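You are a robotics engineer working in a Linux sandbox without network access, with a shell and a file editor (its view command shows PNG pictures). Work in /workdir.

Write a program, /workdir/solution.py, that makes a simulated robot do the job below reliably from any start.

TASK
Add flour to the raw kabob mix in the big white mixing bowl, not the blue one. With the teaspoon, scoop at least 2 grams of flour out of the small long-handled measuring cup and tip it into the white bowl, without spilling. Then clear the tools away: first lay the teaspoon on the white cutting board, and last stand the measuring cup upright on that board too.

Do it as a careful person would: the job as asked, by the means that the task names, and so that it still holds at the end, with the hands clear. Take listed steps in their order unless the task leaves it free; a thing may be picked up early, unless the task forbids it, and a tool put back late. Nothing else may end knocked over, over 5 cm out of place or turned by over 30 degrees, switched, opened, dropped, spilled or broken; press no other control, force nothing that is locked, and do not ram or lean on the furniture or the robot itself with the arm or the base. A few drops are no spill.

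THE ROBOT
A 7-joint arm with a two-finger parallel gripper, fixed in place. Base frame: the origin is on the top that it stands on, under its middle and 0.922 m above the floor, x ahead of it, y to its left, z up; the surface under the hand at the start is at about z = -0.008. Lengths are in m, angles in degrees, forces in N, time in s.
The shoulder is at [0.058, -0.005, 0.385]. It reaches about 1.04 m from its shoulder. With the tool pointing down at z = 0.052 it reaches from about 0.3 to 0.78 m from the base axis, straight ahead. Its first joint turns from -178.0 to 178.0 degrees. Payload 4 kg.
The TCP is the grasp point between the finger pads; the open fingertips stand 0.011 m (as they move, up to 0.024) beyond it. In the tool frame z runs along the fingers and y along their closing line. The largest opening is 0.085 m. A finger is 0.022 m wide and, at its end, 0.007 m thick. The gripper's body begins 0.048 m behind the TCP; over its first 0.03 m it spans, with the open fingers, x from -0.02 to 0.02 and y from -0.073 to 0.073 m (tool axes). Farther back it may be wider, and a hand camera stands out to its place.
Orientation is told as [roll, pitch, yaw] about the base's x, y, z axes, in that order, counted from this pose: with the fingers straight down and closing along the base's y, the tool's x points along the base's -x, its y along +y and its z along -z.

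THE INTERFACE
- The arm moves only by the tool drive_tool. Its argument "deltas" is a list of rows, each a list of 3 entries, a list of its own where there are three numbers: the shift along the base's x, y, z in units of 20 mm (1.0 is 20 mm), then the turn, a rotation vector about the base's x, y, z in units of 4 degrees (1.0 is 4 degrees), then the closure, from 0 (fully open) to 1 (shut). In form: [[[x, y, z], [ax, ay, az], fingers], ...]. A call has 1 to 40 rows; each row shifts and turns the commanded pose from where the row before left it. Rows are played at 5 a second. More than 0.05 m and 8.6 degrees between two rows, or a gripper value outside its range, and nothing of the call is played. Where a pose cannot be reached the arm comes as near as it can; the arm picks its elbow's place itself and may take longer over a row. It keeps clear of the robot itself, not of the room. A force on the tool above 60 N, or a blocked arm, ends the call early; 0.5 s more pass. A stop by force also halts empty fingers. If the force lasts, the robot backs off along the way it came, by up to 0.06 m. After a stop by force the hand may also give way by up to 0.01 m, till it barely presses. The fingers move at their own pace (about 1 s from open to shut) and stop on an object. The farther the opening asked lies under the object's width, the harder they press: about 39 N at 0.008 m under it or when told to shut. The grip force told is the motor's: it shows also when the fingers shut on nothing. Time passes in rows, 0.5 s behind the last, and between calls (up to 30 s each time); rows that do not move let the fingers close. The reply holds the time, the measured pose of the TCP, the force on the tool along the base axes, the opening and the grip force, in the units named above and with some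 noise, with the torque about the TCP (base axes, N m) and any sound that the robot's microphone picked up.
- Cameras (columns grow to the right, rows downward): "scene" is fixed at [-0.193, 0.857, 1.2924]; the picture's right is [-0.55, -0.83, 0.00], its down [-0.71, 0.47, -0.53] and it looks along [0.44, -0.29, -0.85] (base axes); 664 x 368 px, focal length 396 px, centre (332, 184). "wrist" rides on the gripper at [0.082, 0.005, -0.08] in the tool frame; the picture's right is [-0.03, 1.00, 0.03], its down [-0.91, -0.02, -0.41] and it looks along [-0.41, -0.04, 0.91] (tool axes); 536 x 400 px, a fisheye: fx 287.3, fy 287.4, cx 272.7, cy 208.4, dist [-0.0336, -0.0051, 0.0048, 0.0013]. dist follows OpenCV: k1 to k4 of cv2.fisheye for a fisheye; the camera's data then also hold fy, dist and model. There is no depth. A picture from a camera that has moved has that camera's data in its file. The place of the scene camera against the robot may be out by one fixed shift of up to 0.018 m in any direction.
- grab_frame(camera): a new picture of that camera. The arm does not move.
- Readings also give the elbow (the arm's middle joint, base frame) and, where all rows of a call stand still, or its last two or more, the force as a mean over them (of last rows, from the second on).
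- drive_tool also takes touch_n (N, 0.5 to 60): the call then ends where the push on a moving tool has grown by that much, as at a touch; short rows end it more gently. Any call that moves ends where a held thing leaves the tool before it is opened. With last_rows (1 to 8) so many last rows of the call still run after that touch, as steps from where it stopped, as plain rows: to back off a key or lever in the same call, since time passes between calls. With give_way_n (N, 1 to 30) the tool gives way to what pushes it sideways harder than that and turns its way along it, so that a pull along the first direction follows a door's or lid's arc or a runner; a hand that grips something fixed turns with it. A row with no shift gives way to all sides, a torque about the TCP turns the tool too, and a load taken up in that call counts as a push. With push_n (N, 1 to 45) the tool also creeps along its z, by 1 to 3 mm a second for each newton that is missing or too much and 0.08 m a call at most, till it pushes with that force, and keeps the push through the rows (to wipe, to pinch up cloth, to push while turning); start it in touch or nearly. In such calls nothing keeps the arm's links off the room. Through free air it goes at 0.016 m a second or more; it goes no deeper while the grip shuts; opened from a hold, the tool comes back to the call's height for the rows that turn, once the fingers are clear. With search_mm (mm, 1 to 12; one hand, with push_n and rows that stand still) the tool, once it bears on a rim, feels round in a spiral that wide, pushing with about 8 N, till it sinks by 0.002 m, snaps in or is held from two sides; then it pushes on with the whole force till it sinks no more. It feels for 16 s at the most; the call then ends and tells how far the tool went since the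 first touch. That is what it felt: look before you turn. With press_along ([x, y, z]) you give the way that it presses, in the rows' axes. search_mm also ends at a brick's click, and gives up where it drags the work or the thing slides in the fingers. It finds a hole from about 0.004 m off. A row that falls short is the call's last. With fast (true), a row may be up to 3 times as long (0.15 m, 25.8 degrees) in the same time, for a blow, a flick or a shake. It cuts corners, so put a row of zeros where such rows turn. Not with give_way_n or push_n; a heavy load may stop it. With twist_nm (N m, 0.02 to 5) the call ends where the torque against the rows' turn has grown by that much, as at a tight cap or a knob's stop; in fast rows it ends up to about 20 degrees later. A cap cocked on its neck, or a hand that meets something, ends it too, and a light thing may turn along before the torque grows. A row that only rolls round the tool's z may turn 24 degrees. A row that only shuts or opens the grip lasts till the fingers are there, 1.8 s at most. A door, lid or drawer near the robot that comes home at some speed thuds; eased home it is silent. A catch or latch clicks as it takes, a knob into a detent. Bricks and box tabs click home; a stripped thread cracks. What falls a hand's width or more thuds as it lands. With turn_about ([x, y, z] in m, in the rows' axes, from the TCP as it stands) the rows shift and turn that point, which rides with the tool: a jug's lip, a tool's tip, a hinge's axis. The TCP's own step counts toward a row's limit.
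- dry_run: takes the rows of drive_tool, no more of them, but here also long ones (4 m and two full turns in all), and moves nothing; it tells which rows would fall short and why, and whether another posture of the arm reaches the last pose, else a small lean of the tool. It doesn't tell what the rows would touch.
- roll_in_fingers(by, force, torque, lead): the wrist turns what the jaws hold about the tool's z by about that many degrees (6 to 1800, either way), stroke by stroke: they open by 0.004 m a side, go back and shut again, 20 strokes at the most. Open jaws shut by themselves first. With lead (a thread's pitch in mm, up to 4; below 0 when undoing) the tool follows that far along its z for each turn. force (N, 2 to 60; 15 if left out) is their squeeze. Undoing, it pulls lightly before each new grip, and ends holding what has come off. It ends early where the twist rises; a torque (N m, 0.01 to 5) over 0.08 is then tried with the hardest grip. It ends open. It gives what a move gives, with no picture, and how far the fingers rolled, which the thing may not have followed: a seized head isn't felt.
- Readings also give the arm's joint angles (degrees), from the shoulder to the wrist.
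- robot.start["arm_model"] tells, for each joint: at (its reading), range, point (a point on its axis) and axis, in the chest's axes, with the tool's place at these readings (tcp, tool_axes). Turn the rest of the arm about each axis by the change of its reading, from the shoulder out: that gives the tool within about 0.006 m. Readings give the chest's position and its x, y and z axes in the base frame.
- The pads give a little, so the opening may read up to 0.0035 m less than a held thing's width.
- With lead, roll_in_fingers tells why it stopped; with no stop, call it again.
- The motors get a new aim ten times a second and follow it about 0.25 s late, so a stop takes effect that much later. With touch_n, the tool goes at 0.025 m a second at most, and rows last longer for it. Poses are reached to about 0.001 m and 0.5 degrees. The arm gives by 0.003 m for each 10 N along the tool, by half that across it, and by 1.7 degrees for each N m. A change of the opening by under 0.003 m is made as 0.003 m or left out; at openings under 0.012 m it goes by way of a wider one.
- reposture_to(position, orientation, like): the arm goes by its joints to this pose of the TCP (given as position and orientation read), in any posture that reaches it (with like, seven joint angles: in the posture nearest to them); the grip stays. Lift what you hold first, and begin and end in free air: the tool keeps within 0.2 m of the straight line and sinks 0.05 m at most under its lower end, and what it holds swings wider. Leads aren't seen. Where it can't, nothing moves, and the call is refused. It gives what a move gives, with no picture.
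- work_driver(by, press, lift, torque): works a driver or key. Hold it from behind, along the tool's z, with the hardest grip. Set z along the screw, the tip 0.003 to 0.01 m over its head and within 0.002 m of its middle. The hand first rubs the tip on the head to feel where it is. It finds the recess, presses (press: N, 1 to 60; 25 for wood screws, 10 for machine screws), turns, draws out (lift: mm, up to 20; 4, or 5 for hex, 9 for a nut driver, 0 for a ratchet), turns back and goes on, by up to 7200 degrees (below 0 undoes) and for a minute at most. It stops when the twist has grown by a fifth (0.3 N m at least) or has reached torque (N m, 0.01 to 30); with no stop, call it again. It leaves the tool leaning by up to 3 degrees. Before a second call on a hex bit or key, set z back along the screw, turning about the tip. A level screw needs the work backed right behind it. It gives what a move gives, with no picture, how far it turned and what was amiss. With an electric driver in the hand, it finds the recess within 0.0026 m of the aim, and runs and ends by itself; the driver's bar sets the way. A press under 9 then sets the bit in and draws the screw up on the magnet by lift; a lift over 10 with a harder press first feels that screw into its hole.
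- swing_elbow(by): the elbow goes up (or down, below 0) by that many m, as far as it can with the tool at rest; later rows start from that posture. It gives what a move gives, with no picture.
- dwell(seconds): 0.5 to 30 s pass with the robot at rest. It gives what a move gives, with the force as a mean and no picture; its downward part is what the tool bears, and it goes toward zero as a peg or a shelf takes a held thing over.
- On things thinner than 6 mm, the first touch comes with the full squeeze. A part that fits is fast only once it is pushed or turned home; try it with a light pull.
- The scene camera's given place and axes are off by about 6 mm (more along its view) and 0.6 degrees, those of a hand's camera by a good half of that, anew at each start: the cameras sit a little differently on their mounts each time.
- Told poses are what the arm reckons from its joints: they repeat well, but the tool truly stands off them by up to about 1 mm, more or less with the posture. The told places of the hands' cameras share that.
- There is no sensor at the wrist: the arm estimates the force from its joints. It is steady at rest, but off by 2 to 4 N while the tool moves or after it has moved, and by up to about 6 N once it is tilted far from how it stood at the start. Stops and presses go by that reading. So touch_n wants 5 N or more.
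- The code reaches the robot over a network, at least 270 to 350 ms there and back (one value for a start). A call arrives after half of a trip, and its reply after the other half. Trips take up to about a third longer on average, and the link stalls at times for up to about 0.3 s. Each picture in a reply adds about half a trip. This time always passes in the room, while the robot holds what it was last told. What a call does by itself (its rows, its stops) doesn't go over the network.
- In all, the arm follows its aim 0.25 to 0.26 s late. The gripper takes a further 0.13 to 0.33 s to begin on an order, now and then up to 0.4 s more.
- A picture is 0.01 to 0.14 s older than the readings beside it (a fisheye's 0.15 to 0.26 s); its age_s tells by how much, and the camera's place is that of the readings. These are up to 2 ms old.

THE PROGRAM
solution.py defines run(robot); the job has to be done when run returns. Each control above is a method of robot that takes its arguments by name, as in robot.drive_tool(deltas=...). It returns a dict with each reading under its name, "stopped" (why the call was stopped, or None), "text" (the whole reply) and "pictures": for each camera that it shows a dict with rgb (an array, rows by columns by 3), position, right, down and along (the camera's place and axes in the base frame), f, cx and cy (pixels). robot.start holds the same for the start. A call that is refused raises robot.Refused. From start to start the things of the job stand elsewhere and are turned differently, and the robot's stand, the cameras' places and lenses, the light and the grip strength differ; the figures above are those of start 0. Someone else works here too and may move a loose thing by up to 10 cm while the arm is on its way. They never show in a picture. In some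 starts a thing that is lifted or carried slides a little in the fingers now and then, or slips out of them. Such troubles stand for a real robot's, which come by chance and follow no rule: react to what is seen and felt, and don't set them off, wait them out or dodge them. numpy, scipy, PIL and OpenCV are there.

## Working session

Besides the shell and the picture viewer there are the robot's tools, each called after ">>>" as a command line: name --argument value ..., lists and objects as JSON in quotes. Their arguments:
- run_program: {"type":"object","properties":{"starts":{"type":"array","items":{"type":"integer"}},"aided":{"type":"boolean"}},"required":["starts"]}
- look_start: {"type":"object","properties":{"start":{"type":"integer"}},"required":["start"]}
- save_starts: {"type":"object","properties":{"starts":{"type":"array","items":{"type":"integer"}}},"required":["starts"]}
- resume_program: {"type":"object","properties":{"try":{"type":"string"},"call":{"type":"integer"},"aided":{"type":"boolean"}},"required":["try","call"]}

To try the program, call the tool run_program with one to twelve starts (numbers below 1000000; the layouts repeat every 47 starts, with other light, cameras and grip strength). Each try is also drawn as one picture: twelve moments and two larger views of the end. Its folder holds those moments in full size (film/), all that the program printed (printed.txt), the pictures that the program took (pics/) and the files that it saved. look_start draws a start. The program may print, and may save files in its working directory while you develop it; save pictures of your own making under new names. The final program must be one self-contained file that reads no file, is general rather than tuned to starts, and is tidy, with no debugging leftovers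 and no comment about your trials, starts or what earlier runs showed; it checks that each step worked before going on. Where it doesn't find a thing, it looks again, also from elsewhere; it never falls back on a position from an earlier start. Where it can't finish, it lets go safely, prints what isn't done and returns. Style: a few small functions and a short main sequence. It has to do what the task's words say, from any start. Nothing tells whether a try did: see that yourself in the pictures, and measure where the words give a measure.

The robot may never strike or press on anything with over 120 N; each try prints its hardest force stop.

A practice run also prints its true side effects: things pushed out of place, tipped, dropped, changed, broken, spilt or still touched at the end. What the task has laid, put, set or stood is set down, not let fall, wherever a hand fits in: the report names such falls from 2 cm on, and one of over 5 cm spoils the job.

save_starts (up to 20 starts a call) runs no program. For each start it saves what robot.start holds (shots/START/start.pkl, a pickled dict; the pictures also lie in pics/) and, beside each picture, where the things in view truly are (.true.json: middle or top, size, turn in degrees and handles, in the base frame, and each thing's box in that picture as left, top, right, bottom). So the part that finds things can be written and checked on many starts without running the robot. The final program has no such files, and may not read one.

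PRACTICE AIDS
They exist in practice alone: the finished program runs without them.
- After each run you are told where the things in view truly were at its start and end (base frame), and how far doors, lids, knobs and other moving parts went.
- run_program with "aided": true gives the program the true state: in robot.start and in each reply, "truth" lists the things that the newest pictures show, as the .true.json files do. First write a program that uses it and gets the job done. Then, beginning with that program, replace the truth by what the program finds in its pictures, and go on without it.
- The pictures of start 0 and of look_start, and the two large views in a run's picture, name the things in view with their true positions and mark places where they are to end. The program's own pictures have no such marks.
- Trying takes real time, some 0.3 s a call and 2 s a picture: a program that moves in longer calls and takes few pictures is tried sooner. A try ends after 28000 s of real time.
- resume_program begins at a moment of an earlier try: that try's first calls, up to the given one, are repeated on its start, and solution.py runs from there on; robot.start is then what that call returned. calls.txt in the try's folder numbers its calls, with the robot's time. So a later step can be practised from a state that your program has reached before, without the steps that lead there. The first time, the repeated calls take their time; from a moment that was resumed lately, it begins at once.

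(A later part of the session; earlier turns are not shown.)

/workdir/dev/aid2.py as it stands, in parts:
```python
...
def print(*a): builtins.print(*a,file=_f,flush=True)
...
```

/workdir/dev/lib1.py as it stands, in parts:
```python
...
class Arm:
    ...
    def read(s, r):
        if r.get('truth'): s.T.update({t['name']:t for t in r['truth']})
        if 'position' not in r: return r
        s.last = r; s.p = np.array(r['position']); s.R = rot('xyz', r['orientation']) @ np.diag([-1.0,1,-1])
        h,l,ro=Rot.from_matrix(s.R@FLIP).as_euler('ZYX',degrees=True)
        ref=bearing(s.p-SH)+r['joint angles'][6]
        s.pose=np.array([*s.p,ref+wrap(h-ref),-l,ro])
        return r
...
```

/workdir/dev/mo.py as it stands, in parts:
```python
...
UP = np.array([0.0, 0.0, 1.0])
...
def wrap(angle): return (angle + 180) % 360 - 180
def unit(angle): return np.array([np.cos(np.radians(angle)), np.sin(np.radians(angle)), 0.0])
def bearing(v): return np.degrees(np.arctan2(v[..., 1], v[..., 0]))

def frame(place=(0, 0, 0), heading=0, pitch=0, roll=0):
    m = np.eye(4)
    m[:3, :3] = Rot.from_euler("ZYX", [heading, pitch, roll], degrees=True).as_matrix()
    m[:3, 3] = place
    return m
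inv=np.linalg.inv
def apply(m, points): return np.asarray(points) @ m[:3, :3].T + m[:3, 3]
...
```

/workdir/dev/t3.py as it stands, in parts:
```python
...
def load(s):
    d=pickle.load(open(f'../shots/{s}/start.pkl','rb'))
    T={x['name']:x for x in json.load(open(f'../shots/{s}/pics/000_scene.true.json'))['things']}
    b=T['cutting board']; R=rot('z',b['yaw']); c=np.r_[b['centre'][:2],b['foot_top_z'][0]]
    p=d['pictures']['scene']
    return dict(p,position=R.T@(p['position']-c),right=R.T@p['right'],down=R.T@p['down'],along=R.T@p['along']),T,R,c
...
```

>>> run_program --starts '[2,13,27,33,3,5]' --aided true

```text
start 2: the program ran to its end; ended at 92 s after 42 calls; force stops 0; side effects: teaspoon is still touched; picture: runs/009_start2/film.png
truly, at the start (base frame, m): teaspoon middle [0.59, 0.416, -0.001], turned 37.0 degrees; measuring cup of flour middle [0.645, 0.229, 0.015], turned 41.0 degrees; mixing bowl middle [0.862, 0.058, 0.051], turned 74.0 degrees; cutting board middle [0.352, 0.677, -0.002], turned -50.0 degrees; piece of green pepper middle [0.348, 0.62, 0.013], turned -53.0 degrees; piece of green pepper middle [0.386, 0.577, 0.015], turned -112.0 degrees; short zucchini piece middle [0.31, 0.672, 0.016], turned -178.0 degrees; bamboo skewer middle [0.416, 0.501, 0.006], turned 41.0 degrees; piece of green pepper middle [0.359, 0.66, 0.017], turned -86.0 degrees; bamboo skewer middle [0.419, 0.493, 0.006], turned 41.0 degrees; bamboo skewer middle [0.421, 0.486, 0.006], turned 40.0 degrees; bamboo skewer middle [0.43, 0.484, 0.006], turned 39.0 degrees; bamboo skewer middle [0.433, 0.476, 0.006], turned 38.0 degrees; piece of green pepper middle [0.425, 0.593, 0.016], turned -115.0 degrees; piece of green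 pepper middle [0.355, 0.697, 0.023], turned -98.0 degrees; piece of green pepper middle [0.305, 0.718, 0.012], turned -57.0 degrees
truly, at the end (base frame, m): teaspoon middle [0.791, 0.053, 0.146], turned 4.0 degrees; measuring cup of flour middle [0.645, 0.229, 0.015], turned 41.0 degrees; mixing bowl middle [0.862, 0.058, 0.051], turned 74.0 degrees; cutting board middle [0.352, 0.677, -0.002], turned -50.0 degrees; raw kabob mix middle [0.861, 0.057, 0.018]; framed landscape print middle [1.066, 0.216, 0.137], turned -95.0 degrees; small easel middle [1.104, 0.212, 0.128], turned -95.0 degrees; potted orchid middle [0.812, -0.212, 0.514], turned -20.0 degrees; pillar candle middle [0.7, -0.298, 0.379], turned -45.0 degrees; pastry brush middle [0.408, -0.167, -0.002], turned 93.0 degrees

start 13: the program ran to its end; ended at 102 s after 51 calls; force stops 0; side effects: teaspoon is still touched; picture: runs/009_start13/film.png
truly, at the start (base frame, m): teaspoon middle [0.366, 0.297, 0.005], turned 48.0 degrees; measuring cup of flour middle [0.406, 0.181, 0.02], turned -131.0 degrees; mixing bowl middle [0.637, 0.084, 0.055], turned 124.0 degrees; cutting board middle [0.313, 0.738, 0.004], turned -47.0 degrees; piece of green pepper middle [0.314, 0.683, 0.018], turned -48.0 degrees; piece of green pepper middle [0.353, 0.644, 0.021], turned -108.0 degrees; short zucchini piece middle [0.274, 0.731, 0.021], turned -174.0 degrees; bamboo skewer middle [0.388, 0.573, 0.011], turned 45.0 degrees; bamboo skewer middle [0.391, 0.566, 0.011], turned 44.0 degrees; bamboo skewer middle [0.394, 0.559, 0.011], turned 43.0 degrees; bamboo skewer middle [0.402, 0.558, 0.011], turned 42.0 degrees; piece of green pepper middle [0.325, 0.719,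 0.024], turned -79.0 degrees; bamboo skewer middle [0.405, 0.551, 0.011], turned 41.0 degrees; piece of green pepper middle [0.389, 0.661, 0.021], turned -111.0 degrees; piece of green pepper middle [0.315, 0.754, 0.029], turned -93.0 degrees; piece of green pepper middle [0.263, 0.774, 0.017], turned -56.0 degrees
truly, at the end (base frame, m): teaspoon middle [0.641, 0.176, 0.152], turned -91.0 degrees; measuring cup of flour middle [0.406, 0.178, 0.02], turned -131.0 degrees; mixing bowl middle [0.637, 0.084, 0.055], turned 124.0 degrees; cutting board middle [0.313, 0.738, 0.004], turned -47.0 degrees; raw kabob mix middle [0.637, 0.084, 0.024]; potted orchid middle [0.833, -0.073, 0.508], turned -47.0 degrees; pillar candle middle [0.723, -0.16, 0.375], turned -68.0 degrees; pastry brush middle [0.399, -0.099, 0.003], turned 136.0 degrees

start 27: the program ran to its end; ended at 29 s after 17 calls; force stops 0; side effects: none; picture: runs/009_start27/film.png
truly, at the start (base frame, m): teaspoon middle [0.294, 0.398, 0.002], turned 147.0 degrees; measuring cup of flour middle [0.13, 0.268, 0.017], turned 157.0 degrees; mixing bowl middle [0.357, 0.028, 0.051], turned 12.0 degrees; cutting board middle [0.252, 0.727, 0.001], turned -84.0 degrees; piece of red onion middle [0.34, 0.545, 0.014], turned 16.0 degrees; bamboo skewer middle [0.213, 0.525, 0.009], turned 4.0 degrees; piece of red onion middle [0.4, 0.554, 0.014], turned -4.0 degrees; bamboo skewer middle [0.215, 0.532, 0.009], turned 5.0 degrees; bamboo skewer middle [0.209, 0.538, 0.009], turned 6.0 degrees; bamboo skewer middle [0.211, 0.546, 0.009], turned 7.0 degrees; tomato wedge middle [0.328, 0.597, 0.02], turned -116.0 degrees; bamboo skewer middle [0.213, 0.553, 0.009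], turned 8.0 degrees; tomato wedge middle [0.273, 0.598, 0.02], turned 76.0 degrees; tomato wedge middle [0.366, 0.597, 0.02], turned -109.0 degrees; piece of green pepper middle [0.266, 0.621, 0.019], turned -148.0 degrees; piece of green pepper middle [0.313, 0.647, 0.022], turned -117.0 degrees
truly, at the end (base frame, m): teaspoon middle [0.294, 0.398, 0.002], turned 147.0 degrees; measuring cup of flour middle [0.13, 0.268, 0.017], turned 157.0 degrees; mixing bowl middle [0.357, 0.028, 0.051], turned 12.0 degrees; cutting board middle [0.252, 0.727, 0.001], turned -84.0 degrees; raw kabob mix middle [0.357, 0.028, 0.021]; bamboo skewer middle [0.213, 0.525, 0.009], turned 4.0 degrees; bamboo skewer middle [0.215, 0.532, 0.009], turned 5.0 degrees; bamboo skewer middle [0.209, 0.538, 0.009], turned 6.0 degrees; bamboo skewer middle [0.211, 0.546, 0.009], turned 7.0 degrees; bamboo skewer middle [0.213, 0.553, 0.009], turned 8.0 degrees; piece of red onion middle [0.34, 0.545, 0.014], turned 16.0 degrees; piece of red onion middle [0.4, 0.554, 0.014], turned -4.0 degrees; tomato wedge middle [0.273, 0.598, 0.02], turned 76.0 degrees; tomato wedge middle [0.328, 0.597, 0.02], turned -116.0 degrees; tomato wedge middle [0.366, 0.597, 0.02], turned -109.0 degrees; piece of green pepper middle [0.266, 0.621, 0.019], turned -148.0 degrees

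start 33: the program ran to its end; ended at 97 s after 43 calls; force stops 0; side effects: teaspoon is still touched; picture: runs/009_start33/film.png
truly, at the start (base frame, m): teaspoon middle [0.467, 0.517, 0.003], turned 48.0 degrees; measuring cup of flour middle [0.615, 0.577, 0.018], turned 59.0 degrees; mixing bowl middle [0.761, 0.344, 0.053], turned -167.0 degrees; cutting board middle [0.244, 0.801, 0.001], turned -39.0 degrees; pastry brush middle [0.473, 0.006, 0.001], turned 109.0 degrees; pillar candle middle [0.782, -0.051, 0.373], turned 2.0 degrees; potted orchid middle [0.874, 0.083, 0.505], turned -57.0 degrees; bowl of cilantro chutney middle [0.507, -0.189, 0.025], turned -39.0 degrees
truly, at the end (base frame, m): teaspoon middle [0.7, 0.385, 0.149], turned -33.0 degrees; measuring cup of flour middle [0.615, 0.577, 0.018], turned 59.0 degrees; mixing bowl middle [0.761, 0.344, 0.053], turned -167.0 degrees; cutting board middle [0.244, 0.801, 0.001], turned -39.0 degrees; raw kabob mix middle [0.761, 0.344, 0.022]; framed landscape print middle [1.034, 0.544, 0.158], turned -100.0 degrees; small easel middle [1.076, 0.537, 0.147], turned -100.0 degrees; bamboo skewer middle [0.354, 0.629, 0.009], turned 50.0 degrees; bamboo skewer middle [0.351, 0.636, 0.009], turned 51.0 degrees; bamboo skewer middle [0.342, 0.636, 0.009], turned 51.0 degrees; potted orchid middle [0.874, 0.083, 0.505], turned -57.0 degrees

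start 3: the program ran to its end; ended at 94 s after 42 calls; force stops 0; side effects: teaspoon is still touched; picture: runs/009_start3/film.png
truly, at the start (base frame, m): teaspoon middle [0.49, 0.355, -0.002], turned 105.0 degrees; measuring cup of flour middle [0.526, 0.179, 0.013], turned -138.0 degrees; mixing bowl middle [0.828, 0.237, 0.047], turned -144.0 degrees; cutting board middle [0.373, 0.733, -0.003], turned -51.0 degrees; bamboo skewer middle [0.435, 0.553, 0.004], turned 39.0 degrees; bamboo skewer middle [0.433, 0.56, 0.004], turned 39.0 degrees; bamboo skewer middle [0.431, 0.567, 0.004], turned 40.0 degrees; piece of green pepper middle [0.369, 0.679, 0.011], turned -54.0 degrees; piece of green pepper middle [0.403, 0.639, 0.013], turned -113.0 degrees; bamboo skewer middle [0.444, 0.551, 0.004], turned 38.0 degrees; bamboo skewer middle [0.446, 0.544, 0.004], turned 37.0 degrees; short zucchini piece middle [0.334, 0.728, 0.015], turned -179.0 degrees
truly, at the end (base frame, m): teaspoon middle [0.776, 0.283, 0.145], turned -43.0 degrees; measuring cup of flour middle [0.526, 0.179, 0.013], turned -138.0 degrees; mixing bowl middle [0.828, 0.237, 0.047], turned -144.0 degrees; cutting board middle [0.373, 0.733, -0.003], turned -51.0 degrees; raw kabob mix middle [0.829, 0.237, 0.016]; framed landscape print middle [1.072, 0.313, 0.144], turned -42.0 degrees; small easel middle [1.098, 0.342, 0.134], turned -42.0 degrees; piece of red onion middle [0.543, 0.629, 0.01], turned 49.0 degrees; bamboo skewer middle [0.446, 0.544, 0.004], turned 37.0 degrees; bamboo skewer middle [0.444, 0.551, 0.004], turned 38.0 degrees; piece of red onion middle [0.59, 0.669, 0.009], turned 29.0 degrees; bamboo skewer middle [0.435, 0.553, 0.004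], turned 39.0 degrees; bamboo skewer middle [0.433, 0.56, 0.004], turned 39.0 degrees

start 5: the program ran to its end; ended at 97 s after 43 calls; force stops 0; side effects: teaspoon is still touched; picture: runs/009_start5/film.png
truly, at the start (base frame, m): teaspoon middle [0.485, 0.409, -0.002], turned 52.0 degrees; measuring cup of flour middle [0.644, 0.368, 0.013], turned -174.0 degrees; mixing bowl middle [0.746, 0.081, 0.049], turned 53.0 degrees; cutting board middle [0.324, 0.714, -0.003], turned -47.0 degrees; bamboo skewer middle [0.414, 0.527, 0.004], turned 41.0 degrees; bamboo skewer middle [0.411, 0.534, 0.004], turned 42.0 degrees; bamboo skewer middle [0.402, 0.535, 0.004], turned 43.0 degrees; bamboo skewer middle [0.399, 0.542, 0.004], turned 44.0 degrees; bamboo skewer middle [0.397, 0.549, 0.004], turned 45.0 degrees; tomato wedge middle [0.418, 0.622, 0.017], turned 113.0 degrees; piece of red onion middle [0.505, 0.62, 0.01], turned 53.0 degrees; piece of green pepper middle [0.362, 0.621, 0.013], turned -109.0 degrees; piece of green pepper middle [0.399, 0.637, 0.015], turned -112.0 degrees
truly, at the end (base frame, m): teaspoon middle [0.681, 0.05, 0.144], turned 27.0 degrees; measuring cup of flour middle [0.644, 0.368, 0.013], turned -174.0 degrees; mixing bowl middle [0.746, 0.081, 0.049], turned 53.0 degrees; cutting board middle [0.324, 0.714, -0.003], turned -47.0 degrees; raw kabob mix middle [0.746, 0.081, 0.017]; potted orchid middle [0.849, -0.094, 0.501], turned -55.0 degrees; pastry brush middle [0.418, -0.147, -0.004], turned 147.0 degrees; bowl of cilantro chutney middle [0.433, -0.304, 0.02], turned -47.0 degrees
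```

```bash
cd /workdir; cat runs/009_start27/dbg.txt | cut -c1-150; for s in 2 13 33 3 5; do echo == $s; grep -v "survey\|jump\|^start\|^cup" runs/009_start$s/dbg.txt | cut -c1-130; done
```

```text
start 0.0 [ 54  30  -8  84   5  66 116] 0.0853 [0.294, 0.398, 0.002]
  jump [ 70.  44.   0.  83. -12.  46.  57.] [ 0.1 -0.4 -0.1 -0.   0.1  0.1] None
survey 4.4 [ 69  44  -1  83 -11  46  57] 0.0853 [0.294, 0.398, 0.002]
  jump [ 47.  24.   0. 124. -22.  26.  74.] [ 0.6 -0.1  0.6  0.  -0.2 -0.1] None
survey 7.8 [ 43  24  -4 124 -20  26  72] 0.0853 [0.294, 0.398, 0.002]
  jump [ 66.  20.   0. 132. -26.  28. 105.] [ 0.  -0.2  0.1 -0.1 -0.1  0. ] None
survey 10.9 [ 62  20  -3 132 -24  28 104] 0.0853 [0.294, 0.398, 0.002]
  jump [  77.   24.    0.  132.    5.   44. -107.] [-0.2 -0.4 -0.5  0.   0.1  0.1] None
survey 22.9 [  77   24    2  133    5   44 -105] 0.0853 [0.294, 0.398, 0.002]
  jump [  66.   22.    0.  129.   23.   32. -112.] [ 0.2 -0.1  0.1 -0.2  0.1  0. ] None
survey 25.3 [  66   22    1  129   22   32 -110] 0.0853 [0.294, 0.398, 0.002]
refused it found no way there; nothing moved
survey 25.3 [  66   22    1  129   22   32 -110] 0.0853 [0.294, 0.398, 0.002]
refused it found no way there; nothing moved
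room 25.3 [  66   22    1  129   22   32 -110] 0.0853 [0.294, 0.398, 0.002]
refused it found no way there; nothing moved
room 25.3 [  66   22    1  129   22   32 -110] 0.0853 [0.294, 0.398, 0.002]
== 2
spoon 32.1 [38 49  0 85  1 34  0] 0.0853 [0.59, 0.416, -0.001]
pre 38.7 [ 40  57   3  98   9  -7 -12] 0.0505 [0.59, 0.416, -0.001]
down 44.2 [ 41  63   4  96   8 -11 -12] 0.0244 [0.59, 0.416, -0.001]
shut 46.9 [ 41  63   4  96   8 -11 -12] 0.0072 [  8.9  -0.  -29.4] 0 64.5
up 49.4 [ 40  56   3  98   9  -6 -12] 0.0072 [  8.   -0.1 -29.3] 0 64.7
high 52.0 [ 36  40  -4  96  14  12 -14] 0.0072 [  8.3   0.1 -28.5] 0 65.1
over 58.6 [20 67  0 44  0 93  1] 0.0072 [  7.3  -0.5 -28.7] 56 64.6
in 61.2 [20 70  0 46  0 88  0] 0.0072 [  7.9   0.4 -28.7] 56 64.8
full 68.9 [ 20  55   0 127   1 -38   0] 0.0072 [  9.3   0.6 -28.6] 6 64.8
carry 75.5 [ 4 50  0 90  3  2 -2] 0.0072 [  9.1   0.7 -28.5] 7 64.5
tipped 84.9 [25 71 14 48 41 57 49] 0.0072 [  5.6  -0.4 -27.4] 75 64.5
empty 91.7 [ 3 50 -1 90  3  2 -2] 0.0072 [  6.9   0.8 -28.2] 6 64.2
== 13
spoon 31.0 [ 44  29  -1 134   6   5  -6] 0.0853 [0.366, 0.297, 0.005]
pre 36.5 [ 46  48   5 138  12 -30  -7] 0.0504 [0.421, 0.334, 0.005]
pre 41.7 [ 42  52   4 133  13 -37  -4] 0.0504 [0.444, 0.349, 0.005]
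pre 47.0 [ 42  52   6 128  18 -32  -8] 0.0504 [0.444, 0.349, 0.005]
down 52.5 [ 42  59   6 126  16 -38  -7] 0.0244 [0.444, 0.349, 0.005]
shut 55.2 [ 42  59   6 126  16 -38  -7] 0.0073 [  8.8  -0.9 -29. ] 3 69.5
up 57.4 [ 41  49   4 128  18 -30  -8] 0.0073 [  9.1  -1.2 -29.2] 3 69.4
high 60.2 [ 29  27 -11 125  23  -3 -11] 0.0073 [  9.3  -0.9 -28.2] 3 69.4
over 66.0 [37 44  0 99 19 57 30] 0.0068 [  1.8  -0.6 -25.2] 58 67.9
in 68.5 [ 37  49   0 100  20  51  27] 0.0068 [  2.2  -1.  -25.3] 58 68.6
full 76.1 [-38  65 -40 127  36  -1  59] 0.0068 [  1.8  -0.6 -25.6] 4 68.5
carry 88.8 [  29   71  -12   40 -140  -94   48] 0.0065 [ -3.6   0.4 -22.7] 3 68.7
tipped 96.2 [ -43   60  -54  107 -146   -6   34] 0.006 [ -5.6   1.4 -20.3] 84 68.1
empty 101.1 [  24   73  -27   39 -126  -99   44] 0.006 [ -9.    0.5 -19.4] 2 67.3
== 33
spoon 34.4 [50 47 -1 88  2 33 -1] 0.0851 [0.467, 0.517, 0.003]
pre 41.5 [ 61  56  12 101  31 -10 -41] 0.0503 [0.467, 0.517, 0.003]
down 47.1 [ 63  62  14 100  28 -15 -40] 0.0243 [0.467, 0.517, 0.003]
shut 49.7 [ 63  62  14 100  28 -15 -40] 0.0072 [  9.2   0.2 -28.5] 0 71.3
up 51.9 [ 60  54  10 102  30  -8 -39] 0.0072 [  8.9   0.1 -29. ] 0 71.2
high 54.3 [ 49  38  -6  99  32  12 -34] 0.0072 [  9.3   0.  -29.2] 0 71.2
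over 61.1 [ 39  70  -1  38 -26  63 -85] 0.0072 [  9.3   0.1 -28.5] 57 71.3
in 63.8 [ 38  74  -2  39 -26  59 -83] 0.0068 [  5.4  -0.  -27. ] 59 70.8
full 76.3 [ 73  82  30  36   8  62 -91] 0.0068 [  5.2  -0.4 -27.7] 5 71.1
carry 82.8 [ 56  71  32  43   7  62 -84] 0.0068 [  4.8  -0.3 -27.3] 5 70.9
tipped 90.6 [  0  63 -29  74 -39  23 -55] 0.0068 [  5.1   0.2 -27.5] 78 70.7
empty 96.2 [ 57  71  33  44   6  62 -83] 0.0068 [  4.8  -0.8 -27.6] 5 71.3
== 3
spoon 30.1 [ 39  38  -1 109   2  21  -1] 0.0853 [0.49, 0.355, -0.002]
pre 41.0 [ 16  60  -6  92 -48  36 128] 0.0503 [0.49, 0.355, -0.002]
down 46.5 [ 15  65  -9  91 -49  33 131] 0.0245 [0.49, 0.355, -0.002]
shut 49.3 [ 15  65  -9  91 -49  33 131] 0.0071 [  9.2   0.1 -28.8] 1 93.8
up 51.7 [ 16  58  -6  93 -48  38 126] 0.0071 [  9.3  -0.7 -28.8] 1 94.2
high 54.4 [ 20  42  -1  92 -42  52 113] 0.0071 [  8.9  -0.2 -29.3] 1 93.9
over 62.0 [25 57  0 68  7 78 15] 0.0071 [  9.2  -0.6 -29.1] 56 94.3
in 64.7 [25 61  0 68  8 73 14] 0.0071 [ 10.   -0.  -29.4] 56 93.9
full 72.1 [ -8  58 -17 132  19 -38  27] 0.0071 [  9.3  -0.1 -28.4] 6 93.8
carry 79.8 [ 52  84  78  35 -42  72 -67] 0.0071 [  8.6   0.5 -27.9] 5 94.4
tipped 87.7 [ 23  66  37  70 -98  59 -38] 0.0071 [  9.4   0.7 -28.5] 76 94.0
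empty 93.5 [ 52  84  77  35 -42  71 -67] 0.0071 [  9.1  -0.4 -28.5] 5 93.9
== 5
spoon 31.8 [ 43  41  -1 102   0  25   1] 0.0853 [0.485, 0.409, -0.002]
pre 39.2 [ 50  54  14 114  38 -26 -32] 0.0504 [0.485, 0.409, -0.002]
down 44.8 [ 52  62  17 113  34 -31 -31] 0.0244 [0.485, 0.409, -0.002]
shut 47.3 [ 52  62  17 113  34 -31 -31] 0.0071 [  9.2   1.6 -29.2] 1 62.6
up 49.8 [ 50  52  14 115  40 -24 -34] 0.0071 [  9.9   1.4 -29.3] 1 62.1
high 52.4 [ 26  35 -20 112  53   6 -39] 0.0071 [  8.8   1.  -28.8] 1 62.1
over 59.7 [ 23  72  -2  33 -23  76 -72] 0.0071 [  8.    0.7 -28.9] 58 62.5
in 62.3 [ 23  76  -3  34 -23  72 -70] 0.0071 [  7.6  -0.1 -28.9] 58 61.7
full 73.6 [ 67  72  34  68   7  36 -86] 0.0071 [  8.5   0.4 -28.5] 5 62.3
carry 81.8 [  0  44  10 108  80 -26 -54] 0.0071 [  9.2   0.6 -28.7] 5 62.3
tipped 90.0 [ 44  81  72  46 154 -75 -96] 0.0067 [  5.8   0.6 -27.4] 77 62.4
empty 96.4 [ 22  51  43 109  75 -48 -62] 0.0067 [  5.8   2.2 -26.7] 5 61.8
```

```bash
cd /workdir
cat > dev/se.py <<'E'
from mo import *
from scipy.optimize import least_squares, minimize
from scipy import ndimage

class View:
    def __init__(self, picture, hand=None, opening=0.0):
        self.picture, self.hand, self.opening = picture, hand, opening
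        self.told = frame(picture["position"])
        self.told[:3, :3] = Rot.from_matrix(np.array([picture[k] for k in ("right", "down", "along")]).T).as_matrix()
        self.camera = self.told
        self.rgb = np.float32(picture["rgb"])
        shade = cv2.GaussianBlur(np.log(self.rgb + 15), (0, 0), 0.6)
        edges = ((cv2.Scharr(shade, -1, 1, 0) + 1j * cv2.Scharr(shade, -1, 0, 1)) ** 2).sum(-1)
        edges /= abs(edges) + 2 * np.median(abs(edges))
        edges = np.dstack([edges.real, edges.imag])
        self.edges = cv2.GaussianBlur(edges, (0, 0), 0.7) - cv2.GaussianBlur(edges, (0, 0), 12)

    def project(self, points):
        local, p = apply(inv(self.camera), points), self.picture
        off = np.hypot(local[..., :1], local[..., 1:2]) + 1e-9
        angle = np.minimum(np.arctan2(off, local[..., 2:]), 1.5)
        bent = angle * np.polyval([*p["dist"][::-1], 1], angle ** 2) if "dist" in p else np.tan(angle)
        return local[..., :2] / off * bent * [p["f"], p.get("fy", p["f"])] + [p["cx"], p["cy"]]

    def sees(self, points):
        pixels = self.project(points)
        seen = ((pixels > 3) & (pixels < np.array(self.rgb.shape[1::-1]) - 4)).all(-1)
        if self.hand is None:
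            return seen
        eye, local = apply(inv(self.hand), self.camera[:3, 3]), apply(inv(self.hand), points)
        seen &= np.linalg.norm(pixels - np.array(self.rgb.shape[1::-1]) / 2, axis=-1) < 0.5 * self.rgb.shape[1]
        for x in (0.013, -0.013):
            _, y, z = np.moveaxis(eye + (local - eye) * (x - eye[0]) / np.minimum(local[..., :1] - eye[0], -1e-6), -1, 0)
            seen &= (local[..., 0] > x) | (z < -0.026) | ((abs(y) < self.opening / 2 - 0.003) & (z < 0.03))
        return seen

    def sample(self, image, points):
        return cv2.remap(image, np.float32(self.project(points)), None, cv2.INTER_LINEAR)

def grid(base, xs, ys, step):
    x, y = np.meshgrid(np.arange(*xs, step), np.arange(*ys, step))
    return apply(base, np.dstack([x, y, 0 * x]))

def colours(views, points):
    seen = np.array([v.sees(points) for v in views])[..., None]
    return sum(v.sample(v.rgb, points) * s for v, s in zip(views, seen)) / np.float32(np.maximum(seen.sum(0), 1))

def support(views, points, tangents):
    total = count = 0
    for view in views:
        way = (view.project(points + 0.001 * tangents) - view.project(points)) @ [1, 1j]
        seen = view.sees(points)
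        total = total - seen * (view.sample(view.edges, points) @ [1, 1j] * np.exp(-2j * np.angle(way))).real
        count = count + seen
    return total / np.maximum(count, min(len(views), 3))

def find_board(views):
    step = 0.006
    points = grid(frame(UP * 0.005), (-1.2, 1.2), (-1.2, 1.2), step)
    rgb = colours(views, points)
    red, green, blue = np.moveaxis(rgb + 10, -1, 0)
    greens = np.float32((green > 1.1 * red) & (green > 1.8 * blue))
    reds = np.float32((red > 2.6 * green) & (red > 130))
    light = np.maximum(np.clip((rgb.min(-1) - 50) / 50, 0, 1), np.maximum(greens, reds))
    food = np.minimum(cv2.blur(greens, (41, 41)) / 0.05, 1) * np.minimum(cv2.blur(reds, (61, 61)) / 0.005, 1)
    best = (0, None)
    for heading in range(0, 180, 2):
        local = abs(apply(frame(heading=-heading), grid(frame(), (-0.3, 0.301), (-0.3, 0.301), step)))
        out = (local[..., :2] - [0.206, 0.165]).max(-1)
        inner, outer = (out < 0) & (out > -0.05), (out > 0) & (out < 0.04)
        score = cv2.filter2D(light, -1, inner / inner.sum() - outer / outer.sum()) * food
        if score.max() > best[0]:
            best = score.max(), frame(points.reshape(-1, 3)[score.argmax()], heading)
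    return best

def calibrate(views, points):
    sift, found, pairs = cv2.SIFT_create(2500, contrastThreshold=0.01), [], []
    for view in views:
        keys, marks = sift.detectAndCompute(np.uint8(view.sample(view.rgb, points).mean(-1)), np.uint8(view.sees(points)))
        places = points[0, 0] + np.array([k.pt for k in keys]) @ [points[0, 1] - points[0, 0], points[1, 0] - points[0, 0]]
        for other, other_places, other_marks in found:
            both = np.array([(places[m.queryIdx], other_places[m.trainIdx]) for m in cv2.BFMatcher(crossCheck=True).match(marks, other_marks)])
            both = both[np.linalg.norm(both[:, 0] - both[:, 1], axis=1) < 0.02]
            pairs.append([(v, apply(inv(v.told), both[:, i])) for i, v in enumerate((view, other))])
        found.append((view, places, marks))

    def land(view, rays, guess):
        camera = view.told @ frame(guess[:3] / 1000, *guess[3:6] / 10)
        rays = rays @ camera[:3, :3].T
        return 1000 * (camera[:2, 3] + rays[:, :2] * (guess[6] / 1000 - camera[2, 3]) / rays[:, 2:])

    def misfit(guess):
        return np.concatenate([(land(*a, guess) - land(*b, guess)).ravel() for a, b in pairs] + [guess[:6] / 20] * 40)

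    guess = np.zeros(7)
    for tolerance in (4, 0.5):
        s = least_squares(misfit, guess, loss="cauchy", f_scale=tolerance); guess=s.x
    print('   calib',guess.round(1),len(s.fun)//2,np.median(abs(s.fun)).round(2))
    return frame(guess[:3] / 1000, *guess[3:6] / 10), guess[6] / 1000
E
cat > dev/t5.py <<'E'
from se import *
import json,time,glob
for s in range(36):
    T={x['name']:x for x in json.load(open(f'../shots/{s}/pics/000_scene.true.json'))['things']}
    d=pickle.load(open(f'../shots/{s}/start.pkl','rb'))
    sc,b=find_board([View(d['pictures']['scene'])]); t=T['cutting board']
    print(s,round(float(sc),2),((b[:2,3]-t['centre'][:2])*1000).round(),wrap(2*(bearing(b[:,0])-t['yaw'])).round()/2,end=' | ')
print()
for r in sorted(glob.glob('../runs/00[89]*')):
    L=pickle.load(open(r+'/log.pkl','rb')); t=L[0]['truth']['cutting board']
    V=[View(l['pic'],l['hand'],l['gap']) for l in L if l['tag']=='survey']
    t0=time.time(); m,z=calibrate(V,grid(frame([*t['centre'][:2],0],t['yaw']),(0.2,0.7),(-0.4,0.15),0.001)); print(r,t['foot_top_z'][0],round(z,4),round(time.time()-t0,1))
E
cd dev; time python3 t5.py
```

```text
0 0.76 [28.  0.] 1.0 | 1 0.61 [-12.  13.] 1.0 | 2 0.55 [-28.  13.] -2.0 | 3 0.71 [11. 23.] -1.0 | 4 0.63 [-1. 13.] 1.0 | 5 0.6 [-6.  6.] 1.0 | 6 0.62 [8. 2.] 0.0 | 7 0.6 [ -4. -16.] 3.0 | 8 0.68 [-5. -5.] 0.0 | 9 0.39 [-16.  51.] -4.0 | 10 0.65 [1. 8.] 1.0 | 11 0.64 [-14.  34.] -1.0 | 12 0.65 [24. -7.] 0.0 | 13 0.66 [-13.  24.] -1.0 | 14 0.5 [-9.  0.] -1.0 | 15 0.62 [9. 8.] 0.0 | 16 0.66 [15. -4.] 2.0 | 17 0.56 [30. -1.] 0.0 | 18 0.65 [12. -2.] -1.0 | 19 0.66 [-3. -1.] 0.0 | 20 0.7 [-14.   7.] 1.0 | 21 0.56 [ 5. 10.] 0.0 | 22 0.7 [ 25. -17.] 1.0 | 23 0.7 [ 8. -7.] 0.0 | 24 0.63 [6. 9.] 0.0 | 25 0.69 [ 14. -11.] 0.0 | 26 0.74 [-5. -2.] -1.0 |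 27 0.71 [  0. -13.] 0.0 | 28 0.44 [-19.  12.] -1.0 | 29 0.5 [-17.   6.] -1.0 | 30 0.55 [-20.  15.] 1.0 | 31 0.6 [-5. 12.] 0.0 | 32 0.53 [-27.  30.] -4.0 | 33 0.62 [ 2. -3.] 1.0 | 34 0.67 [22.  6.] 0.0 | 35 0.57 [-22.  50.] 1.0 | 
   calib [  4.   -8.8  62.2  -0.3   5.    2.3 -65.3] 4551 0.39
../runs/008_start13 -0.002 -0.0653 1.7
   calib [  0.5   1.9  -0.3  -1.4  -1.7  -1.5 -11. ] 3940 0.39
../runs/008_start2 -0.008 -0.011 1.6
   calib [-3.   0.3  2.5  1.5  1.4 -3.7 -5.4] 5202 0.19
../runs/008_start27 -0.005 -0.0054 1.6
   calib [  2.2  15.2 -73.6   1.5   4.6  -0.7  69.7] 4707 0.29
../runs/008_start33 -0.004 0.0697 1.7
   calib [ 2.4  0.8  4.  -0.   3.9  1.3 -5.9] 4824 0.27
../runs/009_start13 -0.002 -0.0059 1.5
   calib [-0.2  1.6 -2.3 -2.  -0.9 -1.4 -9.2] 4202 0.29
../runs/009_start2 -0.008 -0.0092 1.6
   calib [-3.   0.8  0.2  2.1  1.6 -4.  -2.4] 4920 0.22
../runs/009_start27 -0.005 -0.0024 1.5
   calib [ 5.   4.  -3.6  1.9  0.2  1.8 -9.3] 4686 0.2
../runs/009_start3 -0.009 -0.0093 1.6
   calib [ 2.5  2.7  2.9  1.6  3.9 -0.7 -7.9] 4706 0.21
../runs/009_start33 -0.004 -0.0079 1.6
   calib [ -4.9 -16.7  60.3   3.    2.1  -0.1 -66.6] 4205 0.28
../runs/009_start5 -0.009 -0.0666 1.6
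real	0m36.523s
user	0m46.494s
sys	0m1.129s
```

```bash
cd /workdir && python3 - <<'E'
s=open('dev/se.py').read()
s=s.replace("[guess[:6] / 20] * 40)","[guess[:6] / 200] * 4000+([[(guess[6]-z0*1000)/5]*4000] if z0 is not None else []))").replace("def calibrate(views, points):","def calibrate(views, points, z0=None):")
s+='''
def outline(corners, count, halo=0.004):
    """Evenly spaced points, tangents and weights along a counter-clockwise line, and along a quiet line outside it."""
    corners = np.array(corners, float)
    along = np.r_[0, np.cumsum(np.linalg.norm(np.diff(corners, axis=0), axis=1))]
    points = np.array([np.interp(np.linspace(0, along[-1], count), along, c) for c in corners.T]).T
    tangents = np.gradient(points, axis=0)
    tangents /= np.linalg.norm(tangents, axis=1, keepdims=True)
    return np.r_[points, points + halo * np.cross(tangents, UP)], np.r_[tangents, tangents], np.repeat([1, -0.5], count) / count

def oval(a, b, z, x=0.0, reach=175):
    return [[x, 0, z] + unit(t) * [a, b, 0] for t in np.linspace(-reach, reach, 72)]

def mirrored(side):
    return np.r_[side, np.array(side)[::-1] * [1, -1, 1]] / 1000

SPOON = [outline(mirrored([[26,-3.5,12],[29,-7.5,11.5],[34,-11,11],[40,-13.2,11],[47,-13.6,11],[54,-12.6,11],[61,-10,11],[66,-6.5,11],[69,-2.5,11]]), 36),
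         outline(mirrored([[20, 2, 13], [10, 2, 13.5], [-10, 2.8, 10], [-30, 3.7, 5.5], [-50, 4.4, 2], [-64, 4.4, 2], [-68, 3, 2], [-70, 1, 2]]), 56)]
CUP = [outline(oval(0.0345, 0.0345, 0.043), 48, 0.005)]
CUP_HANDLE = [outline(mirrored([[40, -8.5, 43], [96, -10.5, 43], [102, -8, 43], [105, -3, 43]]), 48)]
BOWL = [outline(oval(0.126, 0.126, 0.114), 90, 0.008)]

def search(views, shape, base, xs, ys, step, headings=(0,), sizes=(1,), layer=0.005):
    """Scores for the shape at each place of a grid, at its best heading and size."""
    places = grid(base, xs, ys, step)
    level = lambda z: shape[0][0][0, 2] + np.round((z - shape[0][0][0, 2]) / layer) * layer
    fields = {z: [np.float32(support(views, places + UP * z, base[:3, :3] @ unit(t))) for t in (0, 45)]
              for z in np.unique(level(np.concatenate([p[0][:, 2] for p in shape])))}
    pad = int(max(np.abs(p[0][:, :2]).max() for p in shape) * 1.1 / step) + 2
    rows, columns = places.shape[:2]
    fields = {z: np.pad(f, ((0, 0), (pad, pad), (pad, pad))) for z, f in fields.items()}
    tried, scores = list(product(headings, sizes)), []
    for heading, size in tried:
        parts = []
        for points, tangents, weights in shape:
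            cells = np.round(apply(frame(heading=heading), points * size) / step).astype(int) + pad
            mix = np.float32(weights[:, None] * np.array([unit(2 * (b + heading))[:2] for b in bearing(tangents)]))
            parts.append(sum(m[k] * fields[z][k, j:j + rows, i:i + columns] for (i, j, _), z, m in zip(cells, level(points[:, 2]), mix) for k in (0, 1)))
        scores.append(np.min(parts, 0) / 2 + np.mean(parts, 0) / 2)
    best, which = np.max(scores, 0), np.argmax(scores, 0)
    peaks = np.argwhere(best == ndimage.maximum_filter(best, int(0.02 / step)))
    peaks = sorted(map(tuple, peaks), key=lambda p: -best[p])[:12]
    return [(best[p], frame(places[p], bearing(base[:, 0]) + tried[which[p]][0]), tried[which[p]][1]) for p in peaks]

def fit(views, shape, place, spread, rounds=10):
    """Tunes the numbers given to place(), which returns a frame, till the shape lies on edges. Returns score and numbers."""
    random, middle, spread = np.random.default_rng(0), np.zeros(len(spread)), np.array(spread, float)
    limit, cover = 3 * spread, np.diag(spread ** 2)
    for _ in range(rounds):
        trials = np.clip(np.r_[[middle], random.multivariate_normal(middle, cover, 200)], -limit, limit)
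        frames = np.array([place(*t) for t in trials])
        turn = frames[:, :3, :3].transpose(0, 2, 1)
        parts = [support(views, p @ turn + frames[:, None, :3, 3], t @ turn) @ w for p, t, w in shape]
        scores = np.min(parts, 0) / 2 + np.mean(parts, 0) / 2
        elite = trials[np.argsort(-scores)[:20]]
        cover = 0.7 * np.atleast_2d(np.cov(elite.T)) + 0.3 * cover * 0.5
        middle = elite.mean(0)
    return scores.max(), elite[0]

def scaled(size):
    return np.diag([size, size, size, 1])

def refine(views, shape, at, size, slack=0.002, turn=2, grow=0.015):
    score, (x, y, t, g) = fit(views, shape, lambda x, y, t, g: at @ frame([x, y, 0], t) @ scaled(size + g), [slack, slack, turn, grow])
    return score, at @ frame([x, y, 0], t), size + g
'''
open('dev/se.py','w').write(s)
E
cat > dev/t6.py <<'E'
from se import *
import json,time,glob,sys
for r in sorted(glob.glob(sys.argv[1])):
    L=pickle.load(open(r+'/log.pkl','rb')); S=[l for l in L if l['tag']=='survey']; T=S[-1]['truth']; t=T['cutting board']; z0=t['foot_top_z'][0]
    V=[View(l['pic'],l['hand'],l['gap']) for l in S]; B=frame([*t['centre'][:2],z0],t['yaw'])
    print(r)
    m,z=calibrate(V,grid(B,(0.2,0.7),(-0.4,0.15),0.001),z0)
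    for v in V: v.camera=v.told@m
    for n,shape,off,size,kw in (('mixing bowl',BOWL,0,.252,dict(step=.003,sizes=(.97,1,1.03))),('measuring cup of flour',CUP,-.0345,.14,dict(step=.002,sizes=(.98,1.02))),('teaspoon',SPOON,0,.14,dict(step=.0015,headings=range(0,360,3)))):
        t=T[n]; s=t['size'][0]/size; F=frame([*t['centre'][:2],z0],t['yaw'])@frame([off*s,0,0]); t0=time.time()
        C=search(V,shape,B,(0.15,1.0) if 'bowl' in n else (.15,.7),(-.5,.25),**kw); t1=time.time()
        C2=sorted([refine(V,shape,c[1],c[2])+(c[0],) for c in C[:3]],key=lambda c:-c[0])
        e=inv(F)@C2[0][1]
        print('  ',n[:6],[(round(float(c[3]),2),round(float(c[0]),2)) for c in C2],(e[:2,3]*1000).round(1),bearing(e[:,0]).round(1),round(C2[0][2]-s,3),'t',round(t1-t0,1),round(time.time()-t1,1),(inv(B)@C2[1][1])[:2,3].round(2))
E
cd dev; time python3 t6.py '../runs/009*'
```

```text
../runs/009_start13
   calib [ 2.3  1.4  0.1 -0.   3.9  1.2 -2. ] 18651 0.01
   mixing [(0.22, 0.29), (0.07, 0.1), (0.05, 0.06)] [-0.4  1.1] -170.8 0.002 t 0.3 1.8 [ 0.7  -0.22]
   measur [(0.58, 0.65), (0.13, 0.16), (0.13, 0.15)] [-0.5 -0.2] 87.3 0.023 t 0.4 1.1 [0.2 0.1]
   teaspo [(0.18, 0.21), (0.17, 0.19), (0.17, 0.18)] [-2.   0.9] -0.1 0.019 t 4.8 2.0 [0.16 0.05]
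../runs/009_start2
   calib [-0.2  1.7 -3.5 -2.  -0.8 -1.5 -8. ] 18262 0.01
   mixing [(0.05, 0.08), (0.05, 0.08), (0.05, 0.06)] [-1.1  0.1] -124.4 -0.015 t 0.3 1.9 [ 0.24 -0.06]
   measur [(0.59, 0.67), (0.11, 0.17), (0.13, 0.16)] [1.2 0.4] -91.9 0.003 t 0.4 1.1 [0.21 0.11]
   teaspo [(0.22, 0.33), (0.19, 0.19), (0.17, 0.18)] [0.1 0.2] 0.6 0.015 t 4.6 1.8 [0.35 0.03]
../runs/009_start27
   calib [-3.2  0.8  1.9  1.8  2.  -2.9 -4.7] 18880 0.01
   mixing [(0.07, 0.1), (0.07, 0.07), (0.07, 0.07)] [ 3.9 -1. ] -95.7 0.024 t 0.3 1.9 [ 0.33 -0.07]
   measur [(0.59, 0.64), (0.14, 0.17), (0.15, 0.17)] [-0.9 -0.5] 115.5 -0.001 t 0.4 1.1 [ 0.47 -0.2 ]
   teaspo [(0.27, 0.3), (0.2, 0.19), (0.18, 0.17)] [ 0.4 -1.2] 1.0 0.011 t 4.4 2.0 [0.2  0.07]
../runs/009_start3
   calib [ 5.   4.1 -3.9  1.8  0.2  1.7 -9. ] 19057 0.02
   mixing [(0.05, 0.09), (0.05, 0.06), (0.05, 0.05)] [0.1 0.6] 94.0 -0.006 t 0.3 2.0 [ 0.63 -0.  ]
   measur [(0.62, 0.66), (0.11, 0.12), (0.12, 0.12)] [-0.   0.7] 86.2 0.009 t 0.4 1.1 [ 0.48 -0.27]
   teaspo [(0.32, 0.38), (0.2, 0.2), (0.17, 0.19)] [-0.5 -0.7] -0.1 0.013 t 4.6 1.9 [ 0.19 -0.09]
../runs/009_start33
   calib [ 2.6  3.4 -0.9  1.6  3.9 -0.7 -4. ] 18672 0.01
   mixing [(0.13, 0.19), (0.05, 0.06), (0.05, 0.05)] [0.  0.3] 128.2 -0.003 t 0.3 2.0 [ 0.28 -0.04]
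   measur [(0.59, 0.69), (0.12, 0.12), (0.11, 0.12)] [1.2 0.1] -96.0 0.005 t 0.4 1.0 [0.49 0.07]
   teaspo [(0.35, 0.44), (0.15, 0.17), (0.15, 0.14)] [-1.1 -0. ] -0.1 0.029 t 4.4 2.0 [0.15 0.05]
../runs/009_start5
   calib [-1.4  1.1  5.6  2.8  2.1 -0.2 -9. ] 18078 0.01
   mixing [(0.1, 0.14), (0.06, 0.08), (0.05, 0.06)] [-1.6 -0.9] -97.6 -0.005 t 0.3 2.0 [ 0.47 -0.07]
   measur [(0.5, 0.58), (0.16, 0.18), (0.14, 0.17)] [-1.1 -0.4] 127.2 0.01 t 0.4 1.1 [0.43 0.01]
   teaspo [(0.3, 0.36), (0.22, 0.23), (0.17, 0.21)] [-1.5 -0.4] 0.2 0.02 t 4.6 1.9 [ 0.25 -0.18]
real	1m12.483s
user	1m18.794s
sys	0m1.532s
```

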